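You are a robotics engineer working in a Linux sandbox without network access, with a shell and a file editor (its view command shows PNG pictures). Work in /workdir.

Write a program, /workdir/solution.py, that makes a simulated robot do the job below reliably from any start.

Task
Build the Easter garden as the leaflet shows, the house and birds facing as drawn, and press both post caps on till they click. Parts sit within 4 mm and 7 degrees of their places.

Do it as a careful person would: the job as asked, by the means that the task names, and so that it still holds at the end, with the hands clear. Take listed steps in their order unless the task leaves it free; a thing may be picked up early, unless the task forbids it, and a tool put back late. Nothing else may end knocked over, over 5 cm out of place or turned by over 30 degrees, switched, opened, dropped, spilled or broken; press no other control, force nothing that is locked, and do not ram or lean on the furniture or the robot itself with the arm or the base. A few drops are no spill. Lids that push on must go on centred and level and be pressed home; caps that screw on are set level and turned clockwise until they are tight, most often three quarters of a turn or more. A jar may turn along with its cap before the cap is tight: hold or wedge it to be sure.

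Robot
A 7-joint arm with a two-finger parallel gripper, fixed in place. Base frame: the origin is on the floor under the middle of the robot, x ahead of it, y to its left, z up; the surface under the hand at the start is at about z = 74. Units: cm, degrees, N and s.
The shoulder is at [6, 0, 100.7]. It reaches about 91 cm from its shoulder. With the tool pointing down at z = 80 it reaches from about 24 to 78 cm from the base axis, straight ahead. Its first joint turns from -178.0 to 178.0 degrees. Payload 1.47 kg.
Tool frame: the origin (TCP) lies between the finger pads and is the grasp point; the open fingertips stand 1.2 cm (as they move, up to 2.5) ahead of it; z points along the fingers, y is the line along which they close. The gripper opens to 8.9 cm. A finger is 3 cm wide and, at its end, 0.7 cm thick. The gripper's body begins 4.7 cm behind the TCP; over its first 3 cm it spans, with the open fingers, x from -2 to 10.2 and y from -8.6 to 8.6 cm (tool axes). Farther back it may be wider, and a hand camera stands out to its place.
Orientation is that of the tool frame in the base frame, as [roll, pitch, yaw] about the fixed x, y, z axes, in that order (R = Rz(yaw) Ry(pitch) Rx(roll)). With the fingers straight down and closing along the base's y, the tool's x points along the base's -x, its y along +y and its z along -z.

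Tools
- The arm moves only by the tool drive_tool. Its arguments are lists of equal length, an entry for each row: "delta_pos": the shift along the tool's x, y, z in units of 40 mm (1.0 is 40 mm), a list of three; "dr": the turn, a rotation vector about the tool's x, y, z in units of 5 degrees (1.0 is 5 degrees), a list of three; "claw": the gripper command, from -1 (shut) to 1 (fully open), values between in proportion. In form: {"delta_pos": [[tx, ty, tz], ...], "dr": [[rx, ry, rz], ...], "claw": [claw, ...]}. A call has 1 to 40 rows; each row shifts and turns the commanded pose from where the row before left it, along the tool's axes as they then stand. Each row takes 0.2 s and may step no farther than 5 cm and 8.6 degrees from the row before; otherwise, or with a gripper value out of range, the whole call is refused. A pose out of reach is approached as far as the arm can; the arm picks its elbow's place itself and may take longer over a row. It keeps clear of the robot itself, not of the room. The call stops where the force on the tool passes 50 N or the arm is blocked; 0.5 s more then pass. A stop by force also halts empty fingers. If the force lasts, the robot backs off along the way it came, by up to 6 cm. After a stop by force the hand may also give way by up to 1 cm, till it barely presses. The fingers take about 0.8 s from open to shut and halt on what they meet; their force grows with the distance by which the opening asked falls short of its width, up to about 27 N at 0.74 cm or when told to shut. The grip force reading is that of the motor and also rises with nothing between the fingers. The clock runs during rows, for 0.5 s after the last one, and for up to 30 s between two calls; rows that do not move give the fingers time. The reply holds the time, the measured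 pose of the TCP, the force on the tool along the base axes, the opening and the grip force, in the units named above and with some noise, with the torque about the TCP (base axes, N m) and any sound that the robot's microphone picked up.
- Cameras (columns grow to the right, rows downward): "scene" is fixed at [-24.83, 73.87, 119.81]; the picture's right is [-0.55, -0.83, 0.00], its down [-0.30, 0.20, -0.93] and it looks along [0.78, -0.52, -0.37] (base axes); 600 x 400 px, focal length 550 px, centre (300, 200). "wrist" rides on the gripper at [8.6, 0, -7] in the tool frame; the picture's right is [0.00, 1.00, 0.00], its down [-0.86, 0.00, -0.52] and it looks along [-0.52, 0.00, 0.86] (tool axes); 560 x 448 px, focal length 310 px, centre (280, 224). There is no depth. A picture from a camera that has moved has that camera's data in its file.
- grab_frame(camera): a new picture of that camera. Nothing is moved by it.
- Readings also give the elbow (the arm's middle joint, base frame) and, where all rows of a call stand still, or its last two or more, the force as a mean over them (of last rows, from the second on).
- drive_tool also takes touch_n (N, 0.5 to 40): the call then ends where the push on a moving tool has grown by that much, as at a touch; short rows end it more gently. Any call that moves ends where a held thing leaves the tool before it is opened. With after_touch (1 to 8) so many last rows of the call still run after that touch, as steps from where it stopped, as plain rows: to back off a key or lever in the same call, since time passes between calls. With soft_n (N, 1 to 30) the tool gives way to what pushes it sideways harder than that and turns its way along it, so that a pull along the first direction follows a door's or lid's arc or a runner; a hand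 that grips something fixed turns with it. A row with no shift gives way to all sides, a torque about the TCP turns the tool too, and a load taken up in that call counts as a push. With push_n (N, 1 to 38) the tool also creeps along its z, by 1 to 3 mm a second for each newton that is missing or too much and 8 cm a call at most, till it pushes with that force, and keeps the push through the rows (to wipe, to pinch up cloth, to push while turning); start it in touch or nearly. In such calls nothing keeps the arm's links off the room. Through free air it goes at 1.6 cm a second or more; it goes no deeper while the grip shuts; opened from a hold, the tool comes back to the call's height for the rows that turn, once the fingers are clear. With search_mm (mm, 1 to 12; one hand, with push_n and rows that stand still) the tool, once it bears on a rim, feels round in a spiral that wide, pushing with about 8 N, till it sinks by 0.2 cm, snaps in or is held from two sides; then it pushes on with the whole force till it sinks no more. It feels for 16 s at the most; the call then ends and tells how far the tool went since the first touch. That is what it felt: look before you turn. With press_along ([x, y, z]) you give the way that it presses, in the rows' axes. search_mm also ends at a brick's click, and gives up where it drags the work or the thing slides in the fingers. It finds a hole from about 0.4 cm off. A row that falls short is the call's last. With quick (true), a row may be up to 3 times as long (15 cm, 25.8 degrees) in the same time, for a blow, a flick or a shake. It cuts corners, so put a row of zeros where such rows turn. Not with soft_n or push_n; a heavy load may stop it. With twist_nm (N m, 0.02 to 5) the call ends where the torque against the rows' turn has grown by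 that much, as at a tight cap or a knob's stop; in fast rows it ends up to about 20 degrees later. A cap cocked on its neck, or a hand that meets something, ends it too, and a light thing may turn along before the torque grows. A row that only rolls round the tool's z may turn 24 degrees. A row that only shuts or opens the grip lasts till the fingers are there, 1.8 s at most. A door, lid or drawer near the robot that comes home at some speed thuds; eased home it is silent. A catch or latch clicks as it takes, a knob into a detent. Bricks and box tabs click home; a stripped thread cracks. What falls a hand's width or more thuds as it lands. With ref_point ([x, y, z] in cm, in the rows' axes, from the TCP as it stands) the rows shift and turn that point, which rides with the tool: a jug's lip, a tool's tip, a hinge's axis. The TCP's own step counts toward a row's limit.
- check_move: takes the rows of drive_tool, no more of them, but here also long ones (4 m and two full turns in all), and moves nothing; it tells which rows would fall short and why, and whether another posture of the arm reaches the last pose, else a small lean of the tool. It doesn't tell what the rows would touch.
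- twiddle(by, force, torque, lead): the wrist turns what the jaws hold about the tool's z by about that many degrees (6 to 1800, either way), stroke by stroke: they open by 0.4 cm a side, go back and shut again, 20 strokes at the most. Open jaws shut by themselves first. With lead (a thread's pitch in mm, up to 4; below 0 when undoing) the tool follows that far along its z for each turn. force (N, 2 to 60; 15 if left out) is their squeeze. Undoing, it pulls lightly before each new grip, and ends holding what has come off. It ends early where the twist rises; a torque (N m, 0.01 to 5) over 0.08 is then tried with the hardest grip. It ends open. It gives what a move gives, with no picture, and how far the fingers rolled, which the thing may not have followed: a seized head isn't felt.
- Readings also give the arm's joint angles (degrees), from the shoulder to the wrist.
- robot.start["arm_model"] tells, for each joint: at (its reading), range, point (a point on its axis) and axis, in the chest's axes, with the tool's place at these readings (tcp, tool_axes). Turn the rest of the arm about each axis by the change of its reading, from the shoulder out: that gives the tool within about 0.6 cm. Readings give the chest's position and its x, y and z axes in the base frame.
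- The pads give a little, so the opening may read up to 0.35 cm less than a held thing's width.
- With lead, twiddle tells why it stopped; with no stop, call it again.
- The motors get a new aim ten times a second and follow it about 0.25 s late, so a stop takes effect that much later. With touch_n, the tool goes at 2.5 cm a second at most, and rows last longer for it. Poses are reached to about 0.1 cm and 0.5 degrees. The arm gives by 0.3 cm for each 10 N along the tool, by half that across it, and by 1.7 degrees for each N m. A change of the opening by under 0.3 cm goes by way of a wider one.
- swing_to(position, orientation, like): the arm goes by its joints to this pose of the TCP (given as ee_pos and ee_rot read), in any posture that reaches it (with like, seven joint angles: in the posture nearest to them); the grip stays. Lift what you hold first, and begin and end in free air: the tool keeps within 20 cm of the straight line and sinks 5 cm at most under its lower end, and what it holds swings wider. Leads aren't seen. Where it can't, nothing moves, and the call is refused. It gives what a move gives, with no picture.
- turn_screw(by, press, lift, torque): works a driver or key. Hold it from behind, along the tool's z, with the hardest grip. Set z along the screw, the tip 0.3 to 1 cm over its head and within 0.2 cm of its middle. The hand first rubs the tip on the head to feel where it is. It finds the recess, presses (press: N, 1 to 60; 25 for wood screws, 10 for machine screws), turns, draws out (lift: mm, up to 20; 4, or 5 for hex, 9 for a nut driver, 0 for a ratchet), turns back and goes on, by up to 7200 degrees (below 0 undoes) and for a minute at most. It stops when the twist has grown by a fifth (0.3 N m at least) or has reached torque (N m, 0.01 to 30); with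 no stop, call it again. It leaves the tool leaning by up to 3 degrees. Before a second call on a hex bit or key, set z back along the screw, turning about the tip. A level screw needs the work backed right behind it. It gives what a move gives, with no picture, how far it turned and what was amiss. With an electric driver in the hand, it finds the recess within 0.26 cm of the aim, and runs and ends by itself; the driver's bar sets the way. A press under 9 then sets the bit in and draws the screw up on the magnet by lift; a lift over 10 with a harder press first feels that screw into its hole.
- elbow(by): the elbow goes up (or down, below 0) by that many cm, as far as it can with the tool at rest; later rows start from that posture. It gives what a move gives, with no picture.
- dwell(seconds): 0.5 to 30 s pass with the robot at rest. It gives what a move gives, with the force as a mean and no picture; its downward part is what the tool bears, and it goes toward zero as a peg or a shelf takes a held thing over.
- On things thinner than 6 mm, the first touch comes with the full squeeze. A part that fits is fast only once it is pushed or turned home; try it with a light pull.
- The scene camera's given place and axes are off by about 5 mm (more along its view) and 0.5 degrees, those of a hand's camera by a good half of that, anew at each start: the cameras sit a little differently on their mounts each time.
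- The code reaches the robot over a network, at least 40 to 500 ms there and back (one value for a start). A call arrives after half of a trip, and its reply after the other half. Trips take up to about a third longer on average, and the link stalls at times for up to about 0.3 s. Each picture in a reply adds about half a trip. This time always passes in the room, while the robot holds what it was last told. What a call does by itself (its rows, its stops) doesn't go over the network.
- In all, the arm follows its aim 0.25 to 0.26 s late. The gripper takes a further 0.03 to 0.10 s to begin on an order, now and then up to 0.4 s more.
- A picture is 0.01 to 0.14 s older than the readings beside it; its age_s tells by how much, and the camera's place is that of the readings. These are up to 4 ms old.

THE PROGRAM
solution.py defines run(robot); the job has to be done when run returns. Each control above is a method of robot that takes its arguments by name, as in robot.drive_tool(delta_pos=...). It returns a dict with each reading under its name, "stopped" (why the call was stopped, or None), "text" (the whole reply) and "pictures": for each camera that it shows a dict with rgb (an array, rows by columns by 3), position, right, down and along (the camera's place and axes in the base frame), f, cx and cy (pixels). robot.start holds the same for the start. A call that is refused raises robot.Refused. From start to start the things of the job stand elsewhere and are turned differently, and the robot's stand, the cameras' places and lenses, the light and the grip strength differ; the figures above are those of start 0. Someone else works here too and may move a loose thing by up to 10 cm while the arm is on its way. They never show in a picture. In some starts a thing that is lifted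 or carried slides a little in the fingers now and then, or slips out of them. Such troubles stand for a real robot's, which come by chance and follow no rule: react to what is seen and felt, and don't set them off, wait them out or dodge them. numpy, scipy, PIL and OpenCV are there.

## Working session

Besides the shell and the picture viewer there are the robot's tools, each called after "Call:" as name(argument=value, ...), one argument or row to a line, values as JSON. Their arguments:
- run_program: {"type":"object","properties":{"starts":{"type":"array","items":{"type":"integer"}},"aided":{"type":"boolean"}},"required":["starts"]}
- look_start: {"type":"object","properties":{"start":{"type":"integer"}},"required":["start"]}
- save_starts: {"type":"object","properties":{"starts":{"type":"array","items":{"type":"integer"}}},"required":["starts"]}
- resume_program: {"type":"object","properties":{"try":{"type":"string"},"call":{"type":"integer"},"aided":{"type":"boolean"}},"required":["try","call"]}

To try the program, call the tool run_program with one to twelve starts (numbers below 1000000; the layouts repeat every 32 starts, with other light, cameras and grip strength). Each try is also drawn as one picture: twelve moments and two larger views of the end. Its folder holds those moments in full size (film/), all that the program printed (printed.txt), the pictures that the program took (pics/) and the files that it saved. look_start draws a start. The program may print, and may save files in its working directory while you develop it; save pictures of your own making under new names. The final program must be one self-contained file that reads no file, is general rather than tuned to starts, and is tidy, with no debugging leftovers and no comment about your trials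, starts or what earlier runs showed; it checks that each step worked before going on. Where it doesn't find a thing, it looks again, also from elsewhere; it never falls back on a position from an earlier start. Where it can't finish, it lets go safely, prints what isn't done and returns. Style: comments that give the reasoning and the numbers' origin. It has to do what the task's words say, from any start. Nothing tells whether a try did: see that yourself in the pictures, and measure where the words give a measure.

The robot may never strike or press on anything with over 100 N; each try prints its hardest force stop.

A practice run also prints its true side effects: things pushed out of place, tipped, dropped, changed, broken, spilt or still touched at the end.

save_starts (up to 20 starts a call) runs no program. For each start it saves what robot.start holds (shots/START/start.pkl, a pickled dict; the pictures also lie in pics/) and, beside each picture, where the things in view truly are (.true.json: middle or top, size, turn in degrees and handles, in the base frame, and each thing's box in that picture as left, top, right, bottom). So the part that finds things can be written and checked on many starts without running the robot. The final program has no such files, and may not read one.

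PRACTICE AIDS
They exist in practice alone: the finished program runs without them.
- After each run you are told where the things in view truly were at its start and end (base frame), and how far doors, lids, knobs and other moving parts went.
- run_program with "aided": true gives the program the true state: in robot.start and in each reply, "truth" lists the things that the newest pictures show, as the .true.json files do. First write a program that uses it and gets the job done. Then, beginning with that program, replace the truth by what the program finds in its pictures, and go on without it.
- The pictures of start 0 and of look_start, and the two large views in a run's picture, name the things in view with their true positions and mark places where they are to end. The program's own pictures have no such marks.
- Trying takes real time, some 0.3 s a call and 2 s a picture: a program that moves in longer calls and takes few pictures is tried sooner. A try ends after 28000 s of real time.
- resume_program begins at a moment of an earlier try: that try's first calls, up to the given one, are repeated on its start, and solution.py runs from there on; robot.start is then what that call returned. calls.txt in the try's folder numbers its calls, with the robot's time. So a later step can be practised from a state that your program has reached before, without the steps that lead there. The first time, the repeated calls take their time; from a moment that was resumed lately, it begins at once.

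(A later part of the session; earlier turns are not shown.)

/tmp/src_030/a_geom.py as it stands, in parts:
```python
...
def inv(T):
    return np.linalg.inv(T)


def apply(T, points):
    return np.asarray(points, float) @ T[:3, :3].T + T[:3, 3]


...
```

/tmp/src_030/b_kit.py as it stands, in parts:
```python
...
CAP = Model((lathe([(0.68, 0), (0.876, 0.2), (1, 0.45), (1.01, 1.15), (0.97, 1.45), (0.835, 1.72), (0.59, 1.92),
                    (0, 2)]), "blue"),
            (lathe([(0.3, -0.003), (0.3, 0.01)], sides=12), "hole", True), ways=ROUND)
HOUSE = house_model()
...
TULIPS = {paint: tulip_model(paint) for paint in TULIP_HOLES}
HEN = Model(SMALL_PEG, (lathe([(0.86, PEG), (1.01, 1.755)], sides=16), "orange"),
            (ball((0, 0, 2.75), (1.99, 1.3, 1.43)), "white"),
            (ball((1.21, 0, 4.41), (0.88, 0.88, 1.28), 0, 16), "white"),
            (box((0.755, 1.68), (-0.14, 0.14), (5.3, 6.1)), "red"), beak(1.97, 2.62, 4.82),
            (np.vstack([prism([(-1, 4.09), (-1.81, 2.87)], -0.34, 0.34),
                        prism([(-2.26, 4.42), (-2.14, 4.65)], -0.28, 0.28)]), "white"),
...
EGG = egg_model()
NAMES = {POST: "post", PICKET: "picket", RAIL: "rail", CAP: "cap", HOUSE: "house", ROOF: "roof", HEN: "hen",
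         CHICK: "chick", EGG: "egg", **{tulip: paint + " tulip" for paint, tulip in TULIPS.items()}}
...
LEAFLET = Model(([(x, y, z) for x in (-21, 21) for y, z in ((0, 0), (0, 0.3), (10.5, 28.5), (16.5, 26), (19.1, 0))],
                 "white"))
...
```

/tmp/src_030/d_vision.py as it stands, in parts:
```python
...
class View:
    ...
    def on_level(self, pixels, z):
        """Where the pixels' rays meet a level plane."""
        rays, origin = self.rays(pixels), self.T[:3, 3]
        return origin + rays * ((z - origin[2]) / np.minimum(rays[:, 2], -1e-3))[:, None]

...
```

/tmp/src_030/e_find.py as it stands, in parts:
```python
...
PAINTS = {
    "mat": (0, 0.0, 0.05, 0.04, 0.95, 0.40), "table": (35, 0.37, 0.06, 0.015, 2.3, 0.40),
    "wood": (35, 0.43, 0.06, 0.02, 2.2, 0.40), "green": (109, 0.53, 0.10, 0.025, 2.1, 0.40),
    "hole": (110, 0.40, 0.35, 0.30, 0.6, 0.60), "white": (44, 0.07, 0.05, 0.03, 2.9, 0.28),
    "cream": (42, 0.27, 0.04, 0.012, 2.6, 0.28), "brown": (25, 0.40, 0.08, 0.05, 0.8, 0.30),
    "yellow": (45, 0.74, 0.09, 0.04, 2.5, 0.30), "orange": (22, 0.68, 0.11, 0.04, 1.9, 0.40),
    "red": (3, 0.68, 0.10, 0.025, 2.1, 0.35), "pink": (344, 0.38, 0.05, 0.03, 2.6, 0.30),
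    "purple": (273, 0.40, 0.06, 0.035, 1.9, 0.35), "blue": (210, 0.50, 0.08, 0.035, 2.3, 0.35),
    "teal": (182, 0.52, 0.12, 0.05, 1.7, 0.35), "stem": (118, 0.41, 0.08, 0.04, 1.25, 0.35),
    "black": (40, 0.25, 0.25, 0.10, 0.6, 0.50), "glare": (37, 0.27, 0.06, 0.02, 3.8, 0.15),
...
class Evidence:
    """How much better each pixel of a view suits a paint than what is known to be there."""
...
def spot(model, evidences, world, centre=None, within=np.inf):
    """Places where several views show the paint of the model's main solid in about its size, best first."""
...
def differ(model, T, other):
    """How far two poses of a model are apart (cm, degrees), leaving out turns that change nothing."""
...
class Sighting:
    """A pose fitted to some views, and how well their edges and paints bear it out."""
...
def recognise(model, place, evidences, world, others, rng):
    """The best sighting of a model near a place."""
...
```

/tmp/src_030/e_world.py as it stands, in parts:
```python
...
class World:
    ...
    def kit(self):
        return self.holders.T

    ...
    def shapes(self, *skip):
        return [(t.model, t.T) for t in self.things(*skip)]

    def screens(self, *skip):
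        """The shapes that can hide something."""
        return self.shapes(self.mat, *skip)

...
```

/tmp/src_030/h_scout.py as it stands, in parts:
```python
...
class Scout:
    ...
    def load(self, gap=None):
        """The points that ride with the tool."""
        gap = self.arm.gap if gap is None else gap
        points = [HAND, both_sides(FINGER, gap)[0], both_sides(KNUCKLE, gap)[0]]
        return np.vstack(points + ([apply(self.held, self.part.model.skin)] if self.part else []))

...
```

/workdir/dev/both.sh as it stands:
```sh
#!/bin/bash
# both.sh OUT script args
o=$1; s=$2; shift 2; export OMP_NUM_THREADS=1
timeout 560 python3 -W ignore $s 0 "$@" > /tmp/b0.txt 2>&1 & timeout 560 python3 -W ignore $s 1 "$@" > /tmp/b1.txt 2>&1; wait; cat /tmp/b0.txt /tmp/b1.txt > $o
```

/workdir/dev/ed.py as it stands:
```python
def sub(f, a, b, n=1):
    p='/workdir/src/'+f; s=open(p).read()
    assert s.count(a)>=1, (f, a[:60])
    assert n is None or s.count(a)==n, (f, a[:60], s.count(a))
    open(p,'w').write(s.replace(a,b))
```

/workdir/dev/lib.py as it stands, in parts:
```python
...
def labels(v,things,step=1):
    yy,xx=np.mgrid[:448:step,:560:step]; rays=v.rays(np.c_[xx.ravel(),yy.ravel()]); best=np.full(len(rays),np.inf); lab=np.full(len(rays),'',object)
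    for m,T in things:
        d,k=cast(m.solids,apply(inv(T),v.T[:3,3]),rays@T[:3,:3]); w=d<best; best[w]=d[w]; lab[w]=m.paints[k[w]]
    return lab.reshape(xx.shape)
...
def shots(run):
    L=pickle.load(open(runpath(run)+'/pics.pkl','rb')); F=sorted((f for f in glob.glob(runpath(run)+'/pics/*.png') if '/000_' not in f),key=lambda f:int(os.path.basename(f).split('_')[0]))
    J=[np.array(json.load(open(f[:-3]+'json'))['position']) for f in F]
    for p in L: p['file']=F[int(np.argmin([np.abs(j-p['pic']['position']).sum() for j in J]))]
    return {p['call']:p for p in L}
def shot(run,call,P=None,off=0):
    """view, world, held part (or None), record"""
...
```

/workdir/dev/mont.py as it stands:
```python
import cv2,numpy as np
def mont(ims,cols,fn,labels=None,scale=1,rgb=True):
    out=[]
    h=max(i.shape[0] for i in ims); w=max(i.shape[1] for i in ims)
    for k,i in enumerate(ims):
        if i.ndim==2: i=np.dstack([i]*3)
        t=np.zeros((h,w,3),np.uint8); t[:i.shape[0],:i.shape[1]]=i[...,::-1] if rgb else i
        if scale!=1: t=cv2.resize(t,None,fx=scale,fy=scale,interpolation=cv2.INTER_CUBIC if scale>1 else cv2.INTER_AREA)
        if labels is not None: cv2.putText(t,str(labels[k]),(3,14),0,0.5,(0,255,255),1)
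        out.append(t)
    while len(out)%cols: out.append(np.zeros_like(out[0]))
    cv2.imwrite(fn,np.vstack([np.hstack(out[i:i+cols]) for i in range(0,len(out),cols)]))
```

View /workdir/v/a.png

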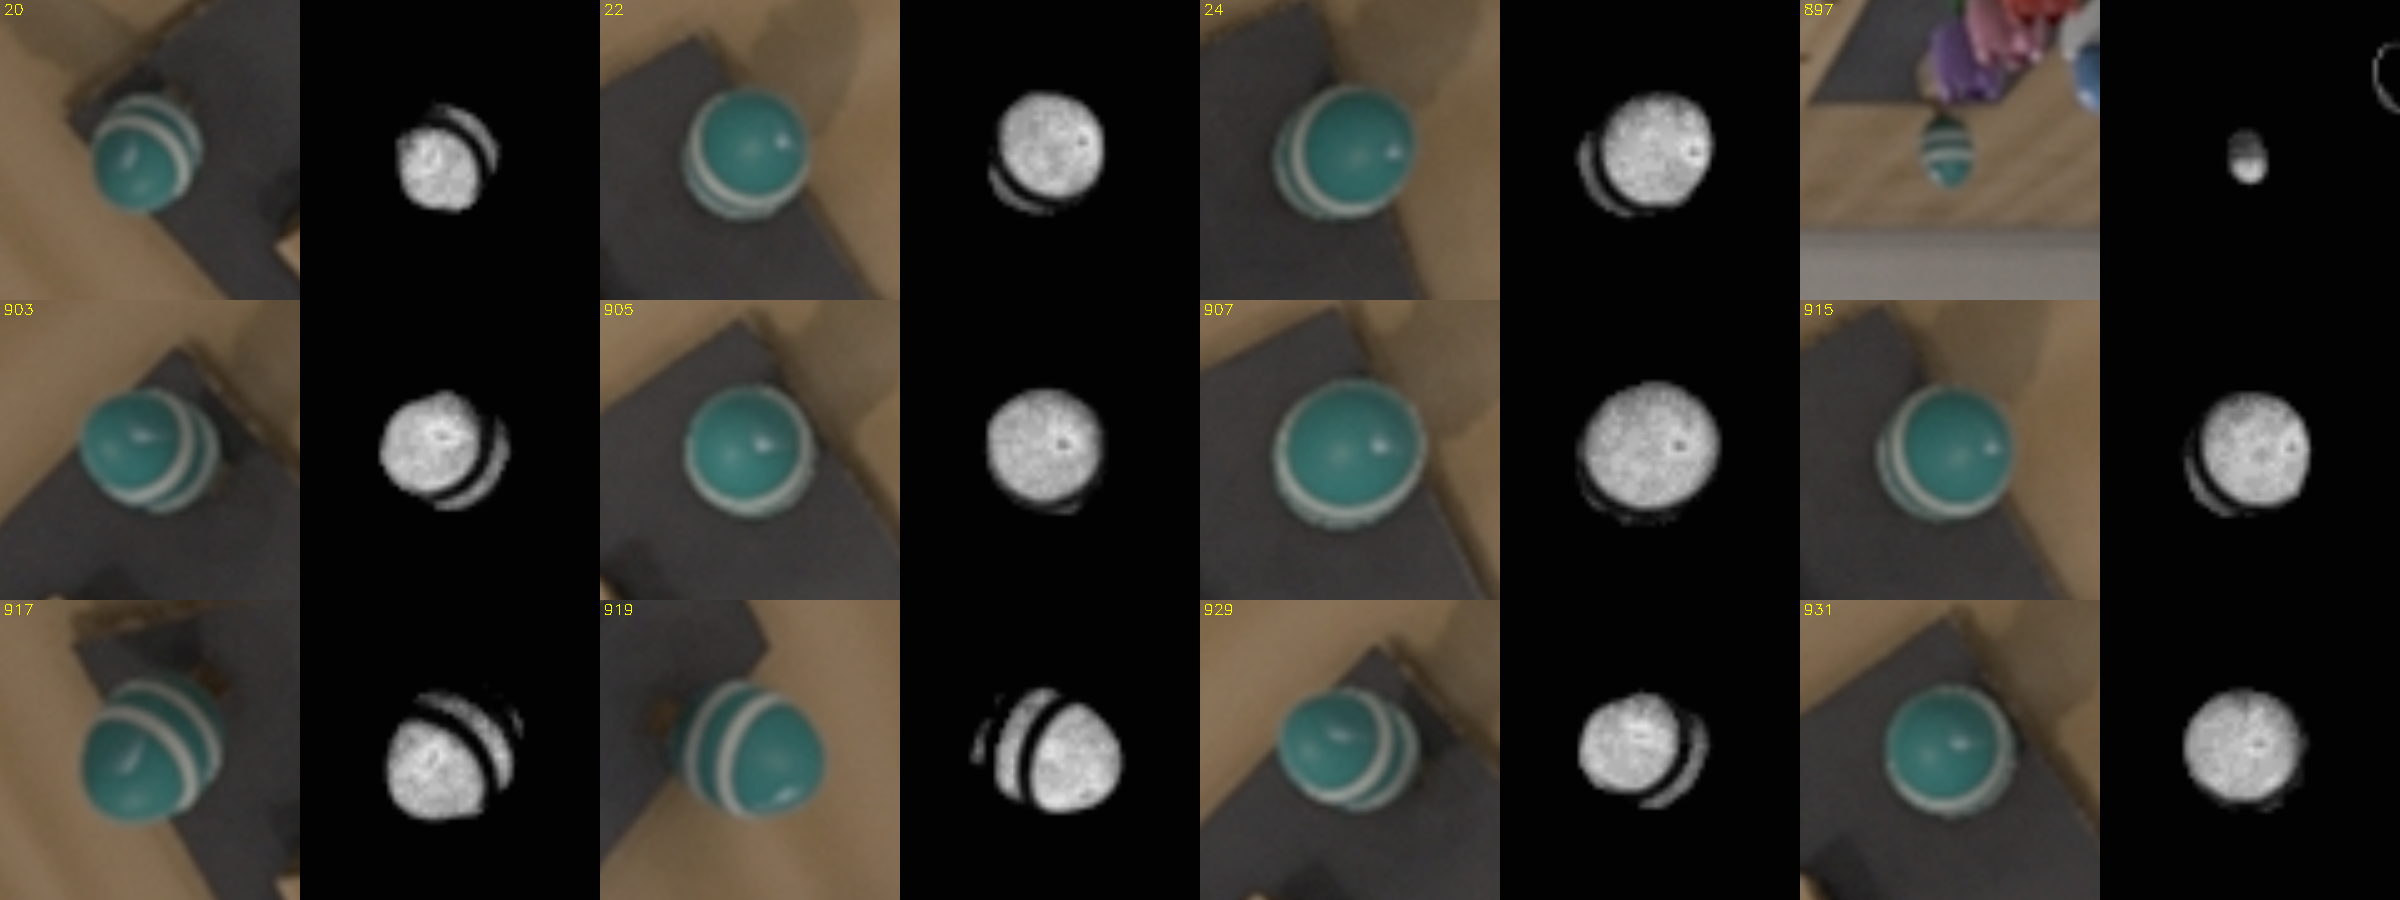

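```bash
cd /workdir/dev; ls -d ../runs/*/pics.pkl | sed 's/.*runs\///; s/\/pics.pkl//' | tr '\n' ' '; cat > t89.py <<'E'
# paint statistics per run
from lib import *
import collections
RUNS='30s32 30s34 30s35 30s37 30s40 30s41 30s42 30s43 25s17 25s18 25s19 25s20 25s21 25s22 21s8 21s10 21s11 21s12 21s15 21s16 20s3 20s5 20s13 20s14 19s1 19s2 18s0 18s4 17s6 17s9 16s7'.split()
def survey(run):
    P=shots(run); ks=sorted(P)
    cand=[k for k in ks if P[k]['snap'] and k<100]
    first=min(cand,key=lambda k:(sum(t[2] is None for t in P[k]['snap']['things']),k))
    v,W,_,p=shot(run,first,P); vs=[]
    for k in [k for k in ks if k<min(first,26) and P[k]['cam']=='wrist']:
        P[k]['mount']=p['mount']; vs.append(shot(run,k,P)[0])
    if run=='30s41':
        T=[t for t in shot(run,1261,P)[1].parts if t.model is EGG][0].T
        [t for t in W.parts if t.model is EGG][0].T=T
    return W,vs
if __name__=='__main__':
  out={}
  for run in RUNS[int(sys.argv[1])::2]:
    W,vs=survey(run); D=collections.defaultdict(list)
    for v in vs:
        lab=labels(v,W.shapes(),2); rgb=v.rgb[::2,::2]; cl=v.clear[::2,::2]
        yy,xx=np.mgrid[:448:2,:560:2]; x,y,_=apply(inv(W.kit),v.on_level(np.c_[xx.ravel(),yy.ravel()],W.kit[2,3])).T
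        lab[(lab=='')&((abs(x)<60)&(y>-8)&(y<28)).reshape(lab.shape)]='table'
        lf=labels(v,[(LEAFLET,W.leaflet.T)],2)!=''; cl=cl&~(cv2.dilate(np.uint8(lf),np.ones((9,9)))>0)
        for paint in set(lab.ravel())-{''}:
            m=cv2.erode(np.uint8((lab==paint)&cl),np.ones((3,3)))>0
            if m.sum()>5: D[paint].append(rgb[m][::max(1,m.sum()//400)])
    out[run]=(W.tint,{p:np.vstack(d) for p,d in D.items()},np.mean([v.rgb.mean() for v in vs]))
  pickle.dump(out,open(f'/tmp/paints{sys.argv[1]}.pkl','wb'))
E
./both.sh /tmp/o t89.py; cat /tmp/o; cat > t90.py <<'E'
from lib import *
D={**pickle.load(open('/tmp/paints0.pkl','rb')),**pickle.load(open('/tmp/paints1.pkl','rb'))}
ps='teal green blue pink purple red yellow cream white wood table'.split()
print(' '*34+'      '.join(f'{p[:5]:5}' for p in ps)); print(' '*33+' '.join(f'{PAINTS[p][0]:4d}/{PAINTS[p][1]:.2f} ' for p in ps))
for run,(tint,d,b) in sorted(D.items()):
    row=[]
    for p in ps:
        if p not in d: row.append(' '*10); continue
        c=np.float32(d[p]/tint); h,s,v=cv2.split(cv2.cvtColor(c[None],cv2.COLOR_RGB2HSV)); a,bb=np.median(s*np.cos(np.radians(h))),np.median(s*np.sin(np.radians(h)))
        row.append(f'{np.degrees(np.arctan2(bb,a))%360:4.0f}/{np.hypot(a,bb):.2f} ')
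    print(f'{run:6}',f'{b:4.0f}',f"{np.median(d['mat']):3.0f}",' '.join(f'{x:.3f}' for x in tint),' '.join(row))
E
python3 -W ignore t90.py
```

```text
009_start10 010_start10 011_start10 012_start10 013_start0 013_start1 013_start11 013_start12 013_start2 013_start3 013_start4 013_start5 013_start6 013_start7 013_start8 013_start9 014_start10 014_start2 015_start4 015_start7 016_start4 016_start7 017_start6 017_start9 018_start0 018_start4 019_start1 019_start2 020_start13 020_start14 020_start3 020_start5 021_start10 021_start11 021_start12 021_start15 021_start16 021_start8 025_start17 025_start18 025_start19 025_start20 025_start21 025_start22 026_start18 026_start23 027_start32 027_start33 027_start34 027_start36 027_start38 027_start39 028_start34 029_start34 030_start32 030_start34 030_start35 030_start37 030_start40 030_start41 030_start42 030_start43                                   teal       green      blue       pink       purpl      red        yello      cream      white      wood       table
                                  182/0.52   109/0.53   210/0.50   344/0.38   273/0.40     3/0.68    45/0.74    42/0.27    44/0.07    35/0.43    35/0.37 
16s7    105  71 1.018 0.971 1.010  176/0.57   109/0.55   209/0.49   345/0.38   276/0.42     3/0.75    46/0.76    45/0.26    51/0.07    36/0.43    37/0.40 
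17s6     97  63 1.054 0.977 0.967  177/0.57   109/0.55   209/0.48   346/0.39   269/0.42     3/0.70    47/0.74    44/0.26    78/0.04    36/0.42    36/0.39 
17s9     98  60 0.978 0.981 1.039  178/0.59   109/0.55   209/0.47   343/0.37   271/0.43     3/0.71    46/0.74    44/0.25    49/0.09    36/0.43    37/0.38 
18s0    102  61 1.032 0.995 0.971  179/0.56   110/0.55   210/0.47   339/0.37   268/0.44     3/0.60    47/0.73    46/0.21    48/0.09    36/0.42    37/0.36 
18s4     88  56 1.013 0.983 1.004  177/0.58   110/0.56   209/0.49   346/0.39   273/0.42     3/0.74    46/0.76    44/0.25    51/0.06    36/0.44    36/0.40 
19s1    109  72 1.017 0.977 1.004  176/0.57   108/0.57   210/0.46   346/0.38   275/0.40     3/0.65    46/0.76    43/0.32    50/0.07    36/0.43    37/0.40 
19s2    123  81 0.970 0.988 1.038  180/0.58   109/0.55   207/0.40   338/0.34   267/0.44     2/0.70    47/0.72    42/0.28    46/0.07    38/0.39    38/0.35 
20s13   110  73 1.019 0.982 1.000  175/0.57   109/0.57   209/0.49   346/0.38   275/0.42     3/0.69    46/0.76    43/0.27    46/0.09    36/0.44    37/0.39 
20s14   130  89 0.931 0.975 1.094  175/0.56   109/0.53   207/0.46   348/0.38   277/0.39     3/0.72    45/0.73    46/0.28    43/0.14    36/0.43    36/0.40 
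20s3     93  63 0.968 0.985 1.046  175/0.57   109/0.57   210/0.48   346/0.39   275/0.41     3/0.70    45/0.77    43/0.30    46/0.08    36/0.45    36/0.41 
20s5     88  55 0.988 0.981 1.030  176/0.57   109/0.56   210/0.48   344/0.38   274/0.42     3/0.69    45/0.76    43/0.27    48/0.09    36/0.44    36/0.40 
21s10   100  61 1.017 0.977 1.006  177/0.58   109/0.56   211/0.48   343/0.38   273/0.41     3/0.72    46/0.74    44/0.26    50/0.06    36/0.43    36/0.39 
21s11   104  67 1.000 0.987 1.013  176/0.55   109/0.55   210/0.49   345/0.39   275/0.41     4/0.73    46/0.75    44/0.27    46/0.08    36/0.43    36/0.40 
21s12   113  72 1.042 0.980 0.977  177/0.55   109/0.55   210/0.45   343/0.37   273/0.40     4/0.71    47/0.74    46/0.25    61/0.05    37/0.42    38/0.38 
21s15    94  54 1.020 0.989 0.991  178/0.58   109/0.55   210/0.51   342/0.36   270/0.42     2/0.61    48/0.75    46/0.26    44/0.09    36/0.44    37/0.37 
21s16   121  84 1.011 0.988 1.000  177/0.56   108/0.56   209/0.48   346/0.37   275/0.39     3/0.72    47/0.74    45/0.23    49/0.08    36/0.41    37/0.38 
21s8     97  58 0.996 0.988 1.013  176/0.53   108/0.56   209/0.47   348/0.38   279/0.40     3/0.72    45/0.75    43/0.30    53/0.05    36/0.44    36/0.42 
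25s17   115  76 0.944 0.993 1.059  175/0.58   109/0.55   208/0.46   347/0.38   276/0.39     4/0.73    45/0.75    42/0.28    45/0.08    35/0.44    36/0.41 
25s18   126  81 1.030 0.978 0.990  180/0.56   108/0.56   196/0.35   340/0.35   273/0.41     3/0.71    48/0.72    49/0.22   160/0.05    38/0.40    39/0.36 
25s19    97  55 1.054 0.996 0.948  181/0.59   108/0.57   210/0.48   344/0.39   266/0.44     2/0.64    49/0.73    47/0.25   148/0.03    35/0.45    37/0.38 
25s20    99  64 1.055 0.979 0.966  175/0.56   108/0.57   210/0.49   346/0.39   276/0.40     3/0.72    46/0.77    45/0.28    57/0.06    36/0.44    37/0.40 
25s21    94  56 0.990 0.994 1.016  176/0.56   108/0.55   210/0.48   347/0.40   274/0.41     4/0.72    45/0.75    43/0.30    44/0.10    35/0.44    35/0.41 
25s22   115  68 1.030 0.997 0.972  177/0.56   109/0.55   209/0.49   345/0.37   270/0.42     3/0.68    47/0.73    44/0.27    51/0.06    37/0.41    38/0.38 
30s32   116  74 1.078 0.963 0.957  176/0.56   109/0.55   210/0.47   345/0.37   275/0.41     3/0.57    46/0.74    45/0.25    65/0.05    37/0.42    37/0.38 
30s34   104  69 0.996 0.985 1.018  176/0.56   109/0.55   209/0.48   345/0.37   275/0.41     3/0.71    46/0.75    43/0.26    50/0.06    36/0.43    37/0.40 
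30s35    91  61 0.968 0.972 1.058  174/0.57   109/0.57   209/0.46   347/0.39   275/0.40     3/0.70    44/0.77    42/0.31    49/0.08    36/0.44    35/0.41 
30s37   105  59 1.053 0.969 0.973  177/0.56   107/0.59   210/0.47   344/0.35   273/0.41     4/0.67    47/0.74    44/0.29    52/0.08    36/0.45    36/0.40 
30s40    80  51 0.972 0.968 1.058  175/0.57   109/0.57   209/0.47   348/0.39   277/0.41     3/0.75    44/0.77    43/0.30    53/0.08    36/0.44    36/0.42 
30s41    74  46 0.983 0.974 1.040  169/0.56   108/0.58   209/0.48   350/0.42   278/0.41     4/0.75    44/0.78    43/0.33    52/0.07    35/0.47    35/0.44 
30s42   117  73 1.028 0.975 1.000  176/0.57   108/0.56   209/0.44   344/0.36   274/0.39     4/0.72    47/0.74    46/0.25    53/0.07    37/0.41    38/0.38 
30s43    98  67 1.004 0.986 1.007  178/0.55   109/0.56   210/0.50   346/0.40   274/0.42     3/0.73    46/0.74    45/0.27    45/0.08    35/0.44    35/0.40 
```

```bash
cd /workdir/dev; cat > t91.py <<'E'
# support and paint of the true poses in the survey views, and of the best phantom
from lib import *
from t89 import RUNS,survey
for run in RUNS[int(sys.argv[1])::2]:
    W,vs=survey(run); row=[]
    for part in W.parts[9:]+[W.parts[k] for k in (0,2,7)]:
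        if part.T is None: row.append('   none  '); continue
        ev=[Evidence(v,W,[part]) for v in vs]; s=Sighting(part.model,part.T,ev,W.screens(part))
        row.append(f'{s.support:.2f}/{s.paint:4.1f}')
    print(run.ljust(6),'  '.join(row),flush=True)
E
./both.sh /tmp/o1 t91.py; PYTHONPATH=. python3 - <<'E'
from ed import sub
sub('e_find.py','"table": (35, 0.37,','"table": (36, 0.38,')
sub('e_find.py','"wood": (35, 0.43,','"wood": (36, 0.43,')
sub('e_find.py','"green": (109, 0.53,','"green": (109, 0.54,')
sub('e_find.py','"cream": (42, 0.27, 0.04, 0.012,','"cream": (43.5, 0.27, 0.045, 0.013,')
sub('e_find.py','"yellow": (45, 0.74,','"yellow": (46, 0.74,')
sub('e_find.py','"pink": (344, 0.38,','"pink": (345, 0.38,')
sub('e_find.py','"purple": (273, 0.40,','"purple": (274, 0.41,')
sub('e_find.py','"blue": (210, 0.50,','"blue": (209, 0.48,')
sub('e_find.py','"teal": (182, 0.52,','"teal": (176, 0.54,')
E
./both.sh /tmp/o2 t91.py; echo "       roof       house      hen        chick      chick      egg        cap        cap        red        pink       purple     post       picket     picket"; sort /tmp/o1; echo; sort /tmp/o2
```

```text
       roof       house      hen        chick      chick      egg        cap        cap        red        pink       purple     post       picket     picket
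16s7   0.94/ 2.8  0.95/ 2.6  0.90/ 1.9  0.89/ 2.6  0.92/ 2.5  0.90/ 0.7  0.92/ 2.4  0.94/ 1.2  0.89/ 2.6  0.90/ 1.4  0.90/ 0.9  0.93/ 1.3  0.88/ 1.4  0.91/ 1.8
17s6   0.91/ 2.8  0.90/ 2.3  0.85/ 2.4  0.86/ 2.3  0.88/ 2.1  0.86/ 0.9  0.94/ 2.4  0.96/ 2.6  0.92/ 2.4  0.85/ 2.2  0.87/ 1.4  0.89/ 1.5  0.80/ 1.3  0.85/ 1.8
17s9   0.90/ 2.5  0.61/ 0.5  0.90/ 2.4  0.92/ 2.6  0.93/ 2.3  0.93/ 1.1  0.95/ 2.0  0.97/ 2.1  0.91/ 1.5  0.91/ 2.7  0.85/ 2.2  0.92/ 2.1  0.80/ 1.7  0.85/ 1.9
18s0   0.96/ 2.0  0.93/ 2.6  0.95/ 2.1  0.90/ 2.3  0.95/ 2.3  0.94/ 1.4  0.98/ 2.2  0.98/ 1.7  0.91/ 2.0  0.96/ 1.8  0.92/ 2.1  0.90/ 1.8  0.96/ 1.9  0.95/ 1.4
18s4   0.94/ 2.7  0.90/ 1.2  0.90/ 2.2  0.86/ 2.5  0.96/ 2.1  0.96/ 1.0  0.93/ 2.3  1.00/ 2.5  0.92/ 2.2  0.91/ 1.2  0.92/ 2.0  0.96/ 1.8  0.95/ 1.8  0.88/ 1.8
19s1   0.91/ 2.5  0.93/ 1.9  0.93/ 1.6  0.91/ 2.6  0.92/ 2.2  0.95/ 0.9  0.99/ 1.7  0.98/ 2.0  0.93/ 1.6  0.85/ 2.3  0.84/ 2.0  0.94/ 1.3  0.91/ 1.6  0.93/ 1.5
19s2   0.97/ 2.7  0.95/ 2.5  0.96/ 2.5  0.95/ 2.6  0.94/ 2.2  0.96/ 1.4  0.97/ 0.9  0.98/ 1.5  0.85/ 2.4  0.91/ 1.9  0.94/ 2.2  0.86/ 0.3  0.90/ 0.8  0.77/ 0.6
20s13  0.92/ 2.5  0.95/ 1.7  0.88/ 1.8  0.89/ 2.6  0.94/ 2.5  0.94/ 0.4  0.69/ 2.2  0.84/ 1.4  0.90/ 2.1  0.93/ 2.0  0.87/ 0.9  0.92/ 0.6  0.91/ 1.2  0.90/ 0.9
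20s14  0.98/ 2.9  0.95/ 2.1  0.88/ 1.7  0.93/ 2.6  0.95/ 2.0  0.92/ 1.3  0.75/ 2.2  0.97/ 2.2  0.86/ 2.4  0.83/ 1.5  0.95/ 1.7  0.97/ 1.5  0.85/ 1.3  0.86/ 1.9
20s3   0.88/ 2.7  0.89/ 1.1  0.83/ 2.5  0.89/ 2.6  0.85/ 2.3  0.88/ 0.7  0.66/ 2.4  0.59/ 1.7  0.87/ 2.1  0.67/ 2.1  0.71/ 2.2  0.83/ 1.6  0.80/ 1.3  0.86/ 1.7
20s5   0.74/ 2.7  0.78/ 2.6  0.73/ 1.7  0.72/ 2.4  0.81/ 2.2  0.78/ 1.1  0.89/ 2.2  0.93/ 2.4  0.79/ 1.2  0.78/ 2.7  0.82/ 2.4  0.82/ 1.9  0.80/ 1.7  0.78/ 1.3
21s10  0.86/ 2.6  0.88/ 2.6  0.81/ 1.8  0.75/ 2.1  0.87/ 2.7  0.83/ 1.2  0.86/ 2.1  0.84/ 2.3  0.80/ 1.8  0.82/ 2.7  0.81/ 2.4  0.89/ 1.6  0.85/ 1.6  0.80/ 1.5
21s11  0.92/ 2.8  0.96/ 2.7  0.94/ 2.1  0.94/ 2.4  0.97/ 2.3  0.94/ 1.0  0.82/ 2.3  0.85/ 2.4  0.90/ 2.0  0.91/ 2.5  0.95/ 2.4  0.95/ 2.3  0.90/ 2.0  0.92/ 2.3
21s12  0.79/ 2.8  0.78/ 2.6  0.79/ 2.2  0.79/ 2.5  0.76/ 2.6  0.82/ 1.1  0.69/ 1.4  0.95/ 2.6  0.84/ 2.3  0.86/ 2.2  0.72/ 1.9  0.87/ 1.7  0.84/ 1.7  0.85/ 2.2
21s15  0.92/ 2.7  0.97/ 2.3  0.93/ 2.4  0.95/ 2.5  0.92/ 2.3  1.00/ 1.7  0.74/ 2.1  0.75/ 1.7  0.86/ 2.5  0.95/ 2.0  0.87/ 2.6  0.96/ 1.6  0.90/ 1.1  0.91/ 1.6
21s16  0.97/ 2.7  0.98/ 1.3  0.92/ 2.0  0.90/ 2.1  0.96/ 2.4  0.96/ 0.8  0.84/ 2.4  0.81/ 2.3  0.89/ 2.1  0.91/ 1.1  0.90/ 2.5  0.97/ 1.2  0.95/ 1.6  0.94/ 0.8
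21s8   0.84/ 2.7  0.80/ 2.0  0.77/ 2.0  0.81/ 2.5  0.68/ 1.7  0.82/ 0.3  0.87/ 2.3  0.88/ 2.6  0.81/ 2.2  0.67/ 2.0  0.81/ 1.3  0.83/ 2.3  0.76/ 2.2  0.84/ 2.3
25s17  0.89/ 2.8  0.98/ 2.6  0.94/ 2.0  0.95/ 2.7  0.94/ 2.3  0.95/ 0.7  0.97/ 2.5  1.00/ 1.7  0.91/ 1.2  0.92/ 2.1  0.84/ 2.2  0.96/ 2.1  0.86/ 2.1  0.92/ 2.3
25s18  0.81/ 2.8  0.90/ 2.1  0.83/ 1.7  0.78/ 2.1  0.80/ 1.9  0.85/ 1.0  0.76/ 0.5  0.95/ 1.5  0.84/ 2.2  0.86/ 2.0  0.81/ 1.8  0.73/-0.1  0.73/ 0.7  0.58/ 1.1
25s19  0.91/ 2.5  0.88/ 1.3  0.83/ 2.5  0.76/ 2.4  0.71/ 2.6  0.90/ 1.1  0.71/ 1.9  0.99/ 2.4  0.85/ 2.4  0.88/ 1.4  0.86/ 1.6  0.84/ 0.7  0.81/ 0.5  0.84/ 0.9
25s20  0.83/ 2.7  0.67/ 2.5  0.84/ 1.4  0.75/ 2.5  0.68/ 2.3  0.80/ 0.5  0.84/ 1.9  0.79/ 2.2  0.74/ 1.9  0.81/ 1.8  0.73/ 2.4  0.80/ 1.9  0.79/ 0.8  0.88/ 1.4
25s21  0.95/ 2.8  0.95/ 1.8  0.93/ 2.2  0.91/ 2.6  0.92/ 2.5  0.92/ 0.9  0.76/ 1.7  0.80/ 1.6  0.90/ 1.8  0.89/ 1.7  0.93/ 2.7  0.93/ 2.3  0.90/ 1.8  0.95/ 1.9
25s22  0.96/ 2.6  0.96/ 2.4  0.90/ 1.0  0.94/ 2.4  0.83/ 2.6  0.96/ 1.3  0.95/ 2.5  0.96/ 2.1  0.91/ 1.1  0.89/ 1.3  0.89/ 1.6  0.91/ 0.5  0.91/ 1.4  0.87/ 1.5
30s32  0.98/ 1.9  0.96/ 2.4  0.92/ 2.3  0.85/ 2.5  0.91/ 2.1  0.94/ 1.0  0.82/ 1.7  0.88/ 2.2  0.88/ 1.6  0.88/ 1.5  0.93/ 2.0  0.95/ 1.6  0.91/ 1.6  0.84/ 1.6
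30s34  0.92/ 2.8  0.95/ 2.6  0.92/ 2.1  0.93/ 2.6  0.85/ 2.1  0.93/ 1.0  0.81/ 1.9  0.75/ 2.4  0.86/ 2.3  0.91/ 1.2  0.87/ 2.1  0.96/ 2.2  0.89/ 2.0  0.89/ 2.1
30s35  0.91/ 2.4  0.87/ 0.4  0.87/ 2.2  0.87/ 2.1  0.86/ 1.9  0.94/ 0.1  0.82/ 1.7  0.84/ 2.4  0.87/ 1.1  0.86/ 1.4  0.92/ 1.9  0.92/ 1.8  0.93/ 1.8  0.92/ 2.1
30s37  0.88/ 2.4  0.85/ 2.6  0.85/ 2.2  0.89/ 1.3  0.93/ 2.5  0.90/ 1.5  0.95/ 2.1  0.92/ 2.3  0.80/ 2.1  0.88/ 2.2  0.88/ 2.2  0.89/ 0.2  0.89/ 0.4  0.87/ 0.5
30s40  0.75/ 2.8  0.70/ 1.2  0.78/ 1.4  0.72/ 1.9  0.59/ 2.3  0.73/ 0.6  0.69/ 2.3  0.58/ 2.2  0.63/ 2.1  0.68/ 2.1  0.67/ 1.6  0.71/ 2.0  0.78/ 2.0  0.81/ 2.1
30s41  0.78/ 2.4  0.83/-0.5  0.76/ 1.5  0.71/ 1.9  0.85/ 1.9  0.75/-0.3  0.65/ 1.8  0.91/ 2.1  0.69/ 0.8  0.71/ 2.0  0.73/ 1.4  0.86/ 1.9  0.83/ 2.1  0.85/ 2.4
30s42  0.76/ 2.6  0.86/ 2.5  0.83/ 1.8  0.96/ 2.7  0.86/ 2.2  0.90/ 1.1  0.84/ 1.8  0.88/ 2.3  0.72/ 1.7  0.82/ 2.5  0.82/ 2.2  0.91/ 1.4  0.91/ 1.5  0.89/ 1.6
30s43  0.92/ 2.7  0.85/ 2.1  0.83/ 1.9  0.87/ 2.1  0.88/ 1.4  0.91/ 0.9  0.84/ 2.1  0.89/ 2.4  0.81/ 1.7  0.89/ 2.3  0.86/ 2.2  0.92/ 1.5  0.91/ 1.8  0.95/ 2.2

16s7   0.94/ 2.8  0.95/ 2.6  0.90/ 1.9  0.89/ 2.5  0.92/ 2.4  0.90/ 1.0  0.92/ 2.4  0.94/ 1.3  0.89/ 2.6  0.90/ 1.5  0.90/ 0.9  0.93/ 1.3  0.88/ 1.4  0.91/ 1.8
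17s6   0.91/ 2.8  0.90/ 2.3  0.85/ 2.4  0.86/ 2.3  0.88/ 2.0  0.86/ 1.0  0.94/ 2.5  0.96/ 2.6  0.92/ 2.4  0.85/ 2.3  0.87/ 1.4  0.89/ 1.5  0.80/ 1.3  0.85/ 1.8
17s9   0.90/ 2.5  0.61/ 0.4  0.90/ 2.4  0.92/ 2.5  0.93/ 2.2  0.93/ 1.2  0.95/ 2.1  0.97/ 2.2  0.91/ 1.5  0.91/ 2.7  0.85/ 2.2  0.92/ 2.1  0.80/ 1.7  0.85/ 1.9
18s0   0.96/ 2.0  0.93/ 2.6  0.95/ 2.1  0.90/ 2.2  0.95/ 2.2  0.94/ 1.6  0.98/ 2.3  0.98/ 1.8  0.91/ 2.0  0.96/ 1.8  0.92/ 2.0  0.90/ 1.8  0.96/ 1.9  0.95/ 1.4
18s4   0.94/ 2.7  0.90/ 1.3  0.90/ 2.3  0.86/ 2.4  0.96/ 2.0  0.96/ 1.4  0.93/ 2.4  1.00/ 2.6  0.92/ 2.2  0.91/ 1.3  0.92/ 2.0  0.96/ 1.8  0.95/ 1.8  0.88/ 1.8
19s1   0.91/ 2.5  0.93/ 1.8  0.93/ 1.6  0.91/ 2.5  0.92/ 2.1  0.95/ 1.2  0.99/ 1.9  0.98/ 2.1  0.93/ 1.6  0.85/ 2.3  0.84/ 2.0  0.94/ 1.3  0.91/ 1.6  0.93/ 1.5
19s2   0.97/ 2.7  0.95/ 2.5  0.96/ 2.5  0.95/ 2.6  0.94/ 2.2  0.96/ 1.5  0.97/ 1.2  0.98/ 1.6  0.85/ 2.4  0.91/ 1.9  0.94/ 2.1  0.86/ 0.3  0.90/ 0.8  0.77/ 0.6
20s13  0.92/ 2.5  0.95/ 1.6  0.88/ 1.8  0.89/ 2.6  0.94/ 2.5  0.94/ 0.8  0.69/ 2.3  0.84/ 1.5  0.90/ 2.1  0.93/ 2.0  0.87/ 0.9  0.92/ 0.6  0.91/ 1.2  0.90/ 0.9
20s14  0.98/ 2.9  0.95/ 2.1  0.88/ 1.7  0.93/ 2.5  0.95/ 1.9  0.92/ 1.6  0.75/ 2.3  0.97/ 2.3  0.86/ 2.4  0.83/ 1.5  0.95/ 1.7  0.97/ 1.5  0.85/ 1.3  0.86/ 1.9
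20s3   0.88/ 2.7  0.89/ 0.9  0.83/ 2.5  0.89/ 2.5  0.85/ 2.2  0.88/ 1.1  0.66/ 2.4  0.59/ 1.8  0.87/ 2.1  0.67/ 2.2  0.71/ 2.2  0.83/ 1.6  0.80/ 1.3  0.86/ 1.8
20s5   0.74/ 2.7  0.78/ 2.6  0.73/ 1.8  0.72/ 2.3  0.81/ 2.1  0.78/ 1.3  0.89/ 2.3  0.93/ 2.4  0.79/ 1.2  0.78/ 2.7  0.82/ 2.4  0.82/ 1.9  0.80/ 1.7  0.78/ 1.3
21s10  0.86/ 2.6  0.88/ 2.6  0.81/ 1.8  0.75/ 2.0  0.87/ 2.7  0.83/ 1.3  0.86/ 2.1  0.84/ 2.4  0.80/ 1.8  0.82/ 2.7  0.81/ 2.4  0.89/ 1.6  0.85/ 1.6  0.80/ 1.5
21s11  0.92/ 2.8  0.96/ 2.8  0.94/ 2.1  0.94/ 2.3  0.97/ 2.2  0.94/ 1.3  0.82/ 2.3  0.85/ 2.5  0.90/ 2.0  0.91/ 2.5  0.95/ 2.4  0.95/ 2.3  0.90/ 2.0  0.92/ 2.3
21s12  0.79/ 2.8  0.78/ 2.7  0.79/ 2.2  0.79/ 2.4  0.76/ 2.5  0.82/ 1.2  0.69/ 1.5  0.95/ 2.7  0.84/ 2.3  0.86/ 2.2  0.72/ 1.9  0.87/ 1.7  0.84/ 1.7  0.85/ 2.2
21s15  0.92/ 2.7  0.97/ 2.2  0.93/ 2.4  0.95/ 2.5  0.92/ 2.2  1.00/ 1.7  0.74/ 2.1  0.75/ 1.8  0.86/ 2.5  0.95/ 2.0  0.87/ 2.6  0.96/ 1.6  0.90/ 1.1  0.91/ 1.6
21s16  0.97/ 2.7  0.98/ 1.3  0.92/ 2.1  0.90/ 2.1  0.96/ 2.4  0.96/ 1.1  0.84/ 2.4  0.81/ 2.4  0.89/ 2.1  0.91/ 1.1  0.90/ 2.5  0.97/ 1.2  0.95/ 1.6  0.94/ 0.8
21s8   0.84/ 2.7  0.80/ 1.9  0.77/ 2.0  0.81/ 2.4  0.68/ 1.6  0.82/ 0.5  0.87/ 2.4  0.88/ 2.7  0.81/ 2.2  0.67/ 2.0  0.81/ 1.3  0.83/ 2.3  0.76/ 2.2  0.84/ 2.3
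25s17  0.89/ 2.8  0.98/ 2.6  0.94/ 2.0  0.95/ 2.6  0.94/ 2.2  0.95/ 1.2  0.97/ 2.6  1.00/ 1.8  0.91/ 1.2  0.92/ 2.1  0.84/ 2.2  0.96/ 2.1  0.86/ 2.1  0.92/ 2.3
25s18  0.81/ 2.8  0.90/ 2.3  0.83/ 1.7  0.78/ 2.2  0.80/ 1.9  0.85/ 1.0  0.76/ 0.7  0.95/ 1.7  0.84/ 2.2  0.86/ 2.0  0.81/ 1.8  0.73/-0.1  0.73/ 0.7  0.58/ 1.1
25s19  0.91/ 2.5  0.88/ 1.4  0.83/ 2.5  0.76/ 2.3  0.71/ 2.6  0.90/ 1.2  0.71/ 2.0  0.99/ 2.5  0.85/ 2.4  0.88/ 1.4  0.86/ 1.6  0.84/ 0.7  0.81/ 0.5  0.84/ 0.9
25s20  0.83/ 2.7  0.67/ 2.5  0.84/ 1.4  0.75/ 2.4  0.68/ 2.3  0.80/ 0.9  0.84/ 1.9  0.79/ 2.2  0.74/ 1.9  0.81/ 1.9  0.73/ 2.4  0.80/ 1.9  0.79/ 0.8  0.88/ 1.4
25s21  0.95/ 2.8  0.95/ 1.5  0.93/ 2.2  0.91/ 2.6  0.92/ 2.5  0.92/ 1.2  0.76/ 1.8  0.80/ 1.8  0.90/ 1.8  0.89/ 1.7  0.93/ 2.7  0.93/ 2.3  0.90/ 1.8  0.95/ 1.9
25s22  0.96/ 2.6  0.96/ 2.4  0.90/ 1.0  0.94/ 2.4  0.83/ 2.5  0.96/ 1.5  0.95/ 2.6  0.96/ 2.4  0.91/ 1.1  0.89/ 1.3  0.89/ 1.6  0.91/ 0.5  0.91/ 1.4  0.87/ 1.5
30s32  0.98/ 1.9  0.96/ 2.4  0.92/ 2.3  0.85/ 2.4  0.91/ 2.0  0.94/ 1.3  0.82/ 1.8  0.88/ 2.3  0.88/ 1.6  0.88/ 1.6  0.93/ 2.0  0.95/ 1.6  0.91/ 1.6  0.84/ 1.6
30s34  0.92/ 2.8  0.95/ 2.7  0.92/ 2.1  0.93/ 2.5  0.85/ 2.0  0.93/ 1.3  0.81/ 2.0  0.75/ 2.5  0.86/ 2.3  0.91/ 1.2  0.87/ 2.1  0.96/ 2.2  0.89/ 2.0  0.89/ 2.1
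30s35  0.91/ 2.4  0.87/ 0.1  0.87/ 2.2  0.87/ 2.0  0.86/ 1.8  0.94/ 0.7  0.82/ 1.8  0.84/ 2.4  0.87/ 1.1  0.86/ 1.4  0.92/ 1.9  0.92/ 1.8  0.93/ 1.8  0.92/ 2.1
30s37  0.88/ 2.4  0.85/ 2.6  0.85/ 2.2  0.89/ 1.3  0.93/ 2.4  0.90/ 1.6  0.95/ 2.2  0.92/ 2.4  0.80/ 2.1  0.88/ 2.2  0.88/ 2.2  0.89/ 0.2  0.89/ 0.4  0.87/ 0.5
30s40  0.75/ 2.8  0.70/ 1.1  0.78/ 1.4  0.72/ 1.8  0.59/ 2.1  0.73/ 0.9  0.69/ 2.3  0.58/ 2.2  0.63/ 2.1  0.68/ 2.2  0.67/ 1.6  0.71/ 2.0  0.78/ 2.0  0.81/ 2.1
30s41  0.78/ 2.4  0.83/-0.6  0.76/ 1.5  0.71/ 1.7  0.85/ 1.8  0.75/ 0.3  0.65/ 1.9  0.91/ 2.2  0.69/ 0.8  0.71/ 2.1  0.73/ 1.4  0.86/ 1.9  0.83/ 2.1  0.85/ 2.4
30s42  0.76/ 2.6  0.86/ 2.4  0.83/ 1.8  0.96/ 2.7  0.86/ 2.1  0.90/ 1.3  0.84/ 1.9  0.88/ 2.4  0.72/ 1.7  0.82/ 2.5  0.82/ 2.1  0.91/ 1.4  0.91/ 1.5  0.89/ 1.6
30s43  0.92/ 2.7  0.85/ 2.2  0.83/ 1.9  0.87/ 2.0  0.88/ 1.4  0.91/ 1.1  0.84/ 2.1  0.89/ 2.5  0.81/ 1.7  0.89/ 2.3  0.86/ 2.2  0.92/ 1.5  0.91/ 1.8  0.95/ 2.2
```

```bash
cd /workdir/dev; cat > t92.py <<'E'
# wrong sightings' support and paint
from lib import *
from t89 import RUNS,survey
rng=np.random.default_rng(0)
for run in RUNS[:20][int(sys.argv[1])::2]:
    W,vs=survey(run); truth=[(p.model,p.T) for p in W.parts if p.T is not None]
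    for p in W.parts[9:]: p.T=None
    for m in (HOUSE,EGG,HEN,CAP,TULIPS['pink']):
        for name,views in (('all',vs),):
            ev=[Evidence(v,W) for v in views]; oth=W.screens(); row=[]
            for place in spot(m,ev,W)[:5]:
                s=recognise(m,place,ev,W,oth,rng); true=any(mm is m and differ(m,s.T,T)[0]<1.5 for mm,T in truth)
                row.append(f"{'*'*true}{s.support:.2f}/{s.paint:.1f}/{s.area:.0f}")
            print(run,NAMES[m][:4],' '.join(row),flush=True)
E
./both.sh /tmp/o1 t92.py; sort -k2,2 -s /tmp/o1
```

```text
30s32 cap *0.86/2.3/27 *0.81/1.9/29
30s35 cap *0.80/1.9/46 *0.81/2.5/29
30s40 cap *0.58/2.2/11 *0.69/2.3/18 *0.65/2.3/18
30s42 cap *0.85/1.8/34 *0.90/2.2/21 *0.91/2.2/21
25s17 cap *0.98/2.6/25 *0.98/1.8/12
25s19 cap *0.78/1.9/32 *1.00/2.5/17
25s21 cap *0.94/1.7/35 *0.77/1.8/20
21s8 cap *0.84/2.7/17 *0.84/2.4/22 *0.88/2.4/23 *0.78/2.7/17
21s11 cap *0.97/2.5/43 *0.95/2.3/16 *0.92/2.3/16
21s15 cap *0.80/2.2/64 *0.78/1.8/30 *0.81/2.2/65
30s34 cap *0.76/2.5/19 *0.81/2.0/24
30s37 cap *0.96/2.4/11 *0.97/2.2/33
30s41 cap *0.95/2.2/9 *0.88/1.9/26 *0.92/2.2/9
30s43 cap *0.78/2.0/42 *0.88/2.5/16
25s18 cap *0.97/1.7/15 *0.74/0.7/24 *0.96/1.7/15
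25s20 cap *0.76/1.8/6 *0.88/2.1/9 *0.76/2.2/5
25s22 cap *0.97/2.5/32 *0.96/2.4/4 *1.00/2.4/4
21s10 cap *0.85/2.2/34 *0.88/2.4/20 *0.88/2.3/20
21s12 cap *0.65/0.7/36 *0.90/2.6/17
21s16 cap *0.84/2.4/34 *0.90/2.2/22
30s32 egg *0.94/1.3/64
30s35 egg *0.93/0.6/43
30s40 egg *0.73/0.9/47
30s42 egg *0.89/1.3/41
25s17 egg *0.93/1.1/31 *0.93/1.1/31
25s19 egg *0.85/1.1/72
25s21 egg *0.93/1.2/33
21s8 egg *0.79/0.6/42
21s11 egg *0.94/1.3/41
21s15 egg *1.00/1.7/93 *1.00/1.7/93
30s34 egg *0.94/1.3/77
30s37 egg *0.90/1.6/91
30s41 egg *0.72/0.3/44 *0.75/0.3/48
30s43 egg *0.94/1.1/43
25s18 egg *0.87/1.1/58 *0.87/1.1/58
25s20 egg *0.81/0.9/72
25s22 egg *0.96/1.6/57
21s10 egg *0.83/1.3/36
21s12 egg *0.80/1.1/52
21s16 egg *0.94/1.1/53
30s32 hen *0.91/2.3/69 0.13/1.4/16 0.17/1.5/16
30s35 hen *0.88/2.2/150
30s40 hen *0.77/1.4/58 *0.75/1.4/58
30s42 hen *0.82/1.8/81 0.31/1.2/26 0.31/1.4/26 0.29/1.3/27 0.16/1.6/26
25s17 hen *0.94/2.0/57 *0.79/1.6/58
25s19 hen *0.82/2.5/118 *0.83/2.5/118 0.37/-0.9/67
25s21 hen *0.93/2.2/58
21s8 hen *0.79/2.0/83
21s11 hen *0.94/2.1/61
21s15 hen *0.90/2.5/121 *0.93/2.4/122
30s34 hen *0.93/2.1/81 0.41/0.6/99
30s37 hen *0.86/2.2/78 0.30/0.9/19 0.28/1.4/15 *0.85/2.2/78
30s41 hen *0.76/1.5/117 0.23/2.0/26 *0.76/1.5/117
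30s43 hen *0.87/1.9/80 *0.77/1.9/78
25s18 hen *0.86/1.7/109 0.20/1.2/72 0.20/1.6/25 0.18/0.5/74 0.24/1.7/23
25s20 hen *0.84/1.4/79 *0.85/1.4/79 0.04/0.8/14 0.09/0.9/10
25s22 hen *0.80/0.9/100 0.27/1.0/59 0.27/0.9/58 0.06/1.6/32
21s10 hen *0.82/1.8/82
21s12 hen *0.76/2.3/75 0.21/2.0/29 0.27/0.6/118 0.10/1.8/45 0.24/1.2/25
21s16 hen *0.92/2.1/80
30s32 hous *0.96/2.4/170
30s35 hous *0.43/0.4/283
30s40 hous *0.69/1.1/229
30s42 hous *0.85/2.4/211 *0.82/2.4/210 0.13/1.7/155
25s17 hous *0.98/2.6/265 0.30/-1.1/129 *0.75/2.0/272
25s19 hous *0.88/1.4/197
25s21 hous *0.96/1.5/231
21s8 hous *0.80/1.9/208 0.10/0.6/55 0.21/0.6/44
21s11 hous *0.96/2.8/283 *0.93/2.7/283 *0.96/2.8/283
21s15 hous *0.96/2.3/120 *0.69/1.4/131
30s34 hous *0.95/2.7/272 *0.95/2.7/272
30s37 hous *0.85/2.6/228
30s41 hous 0.19/-0.9/302 0.33/-0.6/183
30s43 hous *0.89/2.2/270 *0.87/2.2/270
25s18 hous *0.92/2.2/224 0.25/-0.4/87 0.19/0.2/167 0.20/-0.4/233 0.26/-0.4/190
25s20 hous *0.70/2.5/317 *0.50/2.2/328
25s22 hous *0.96/2.4/221 0.44/-1.5/51 *0.96/2.4/221 0.22/-1.0/56 0.12/0.7/142
21s10 hous *0.88/2.5/244
21s12 hous *0.79/2.7/335 *0.80/2.7/335 0.25/-0.3/71
21s16 hous *0.98/1.3/171 0.30/-0.8/91 0.16/1.7/77
30s32 pink *0.86/1.6/81 *0.88/1.6/81 0.32/-0.1/21 0.38/-1.0/21 0.74/0.0/0
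30s35 pink *0.80/1.4/47
30s40 pink *0.64/2.0/81
30s42 pink *0.79/2.5/66 *0.79/2.4/66
25s17 pink *0.86/2.1/47 *0.89/2.1/47
25s19 pink *0.84/1.2/55
25s21 pink *0.89/1.7/50 *0.90/1.7/50
21s8 pink *0.66/2.0/60
21s11 pink *0.93/2.5/76
21s15 pink *0.80/1.4/97 *0.92/1.5/101 *0.89/1.5/100 0.61/0.8/62
30s34 pink *0.90/0.6/45 *0.89/0.6/44
30s37 pink *0.88/2.2/73
30s41 pink *0.69/2.1/71 *0.69/2.1/71
30s43 pink *0.89/2.3/76
25s18 pink *0.85/2.0/71 *0.85/2.0/71
25s20 pink *0.82/1.9/72
25s22 pink *0.89/1.3/68 *0.89/1.3/68
21s10 pink *0.82/2.7/73
21s12 pink *0.83/2.2/56 *0.83/2.2/56
21s16 pink *0.77/-0.3/80
```

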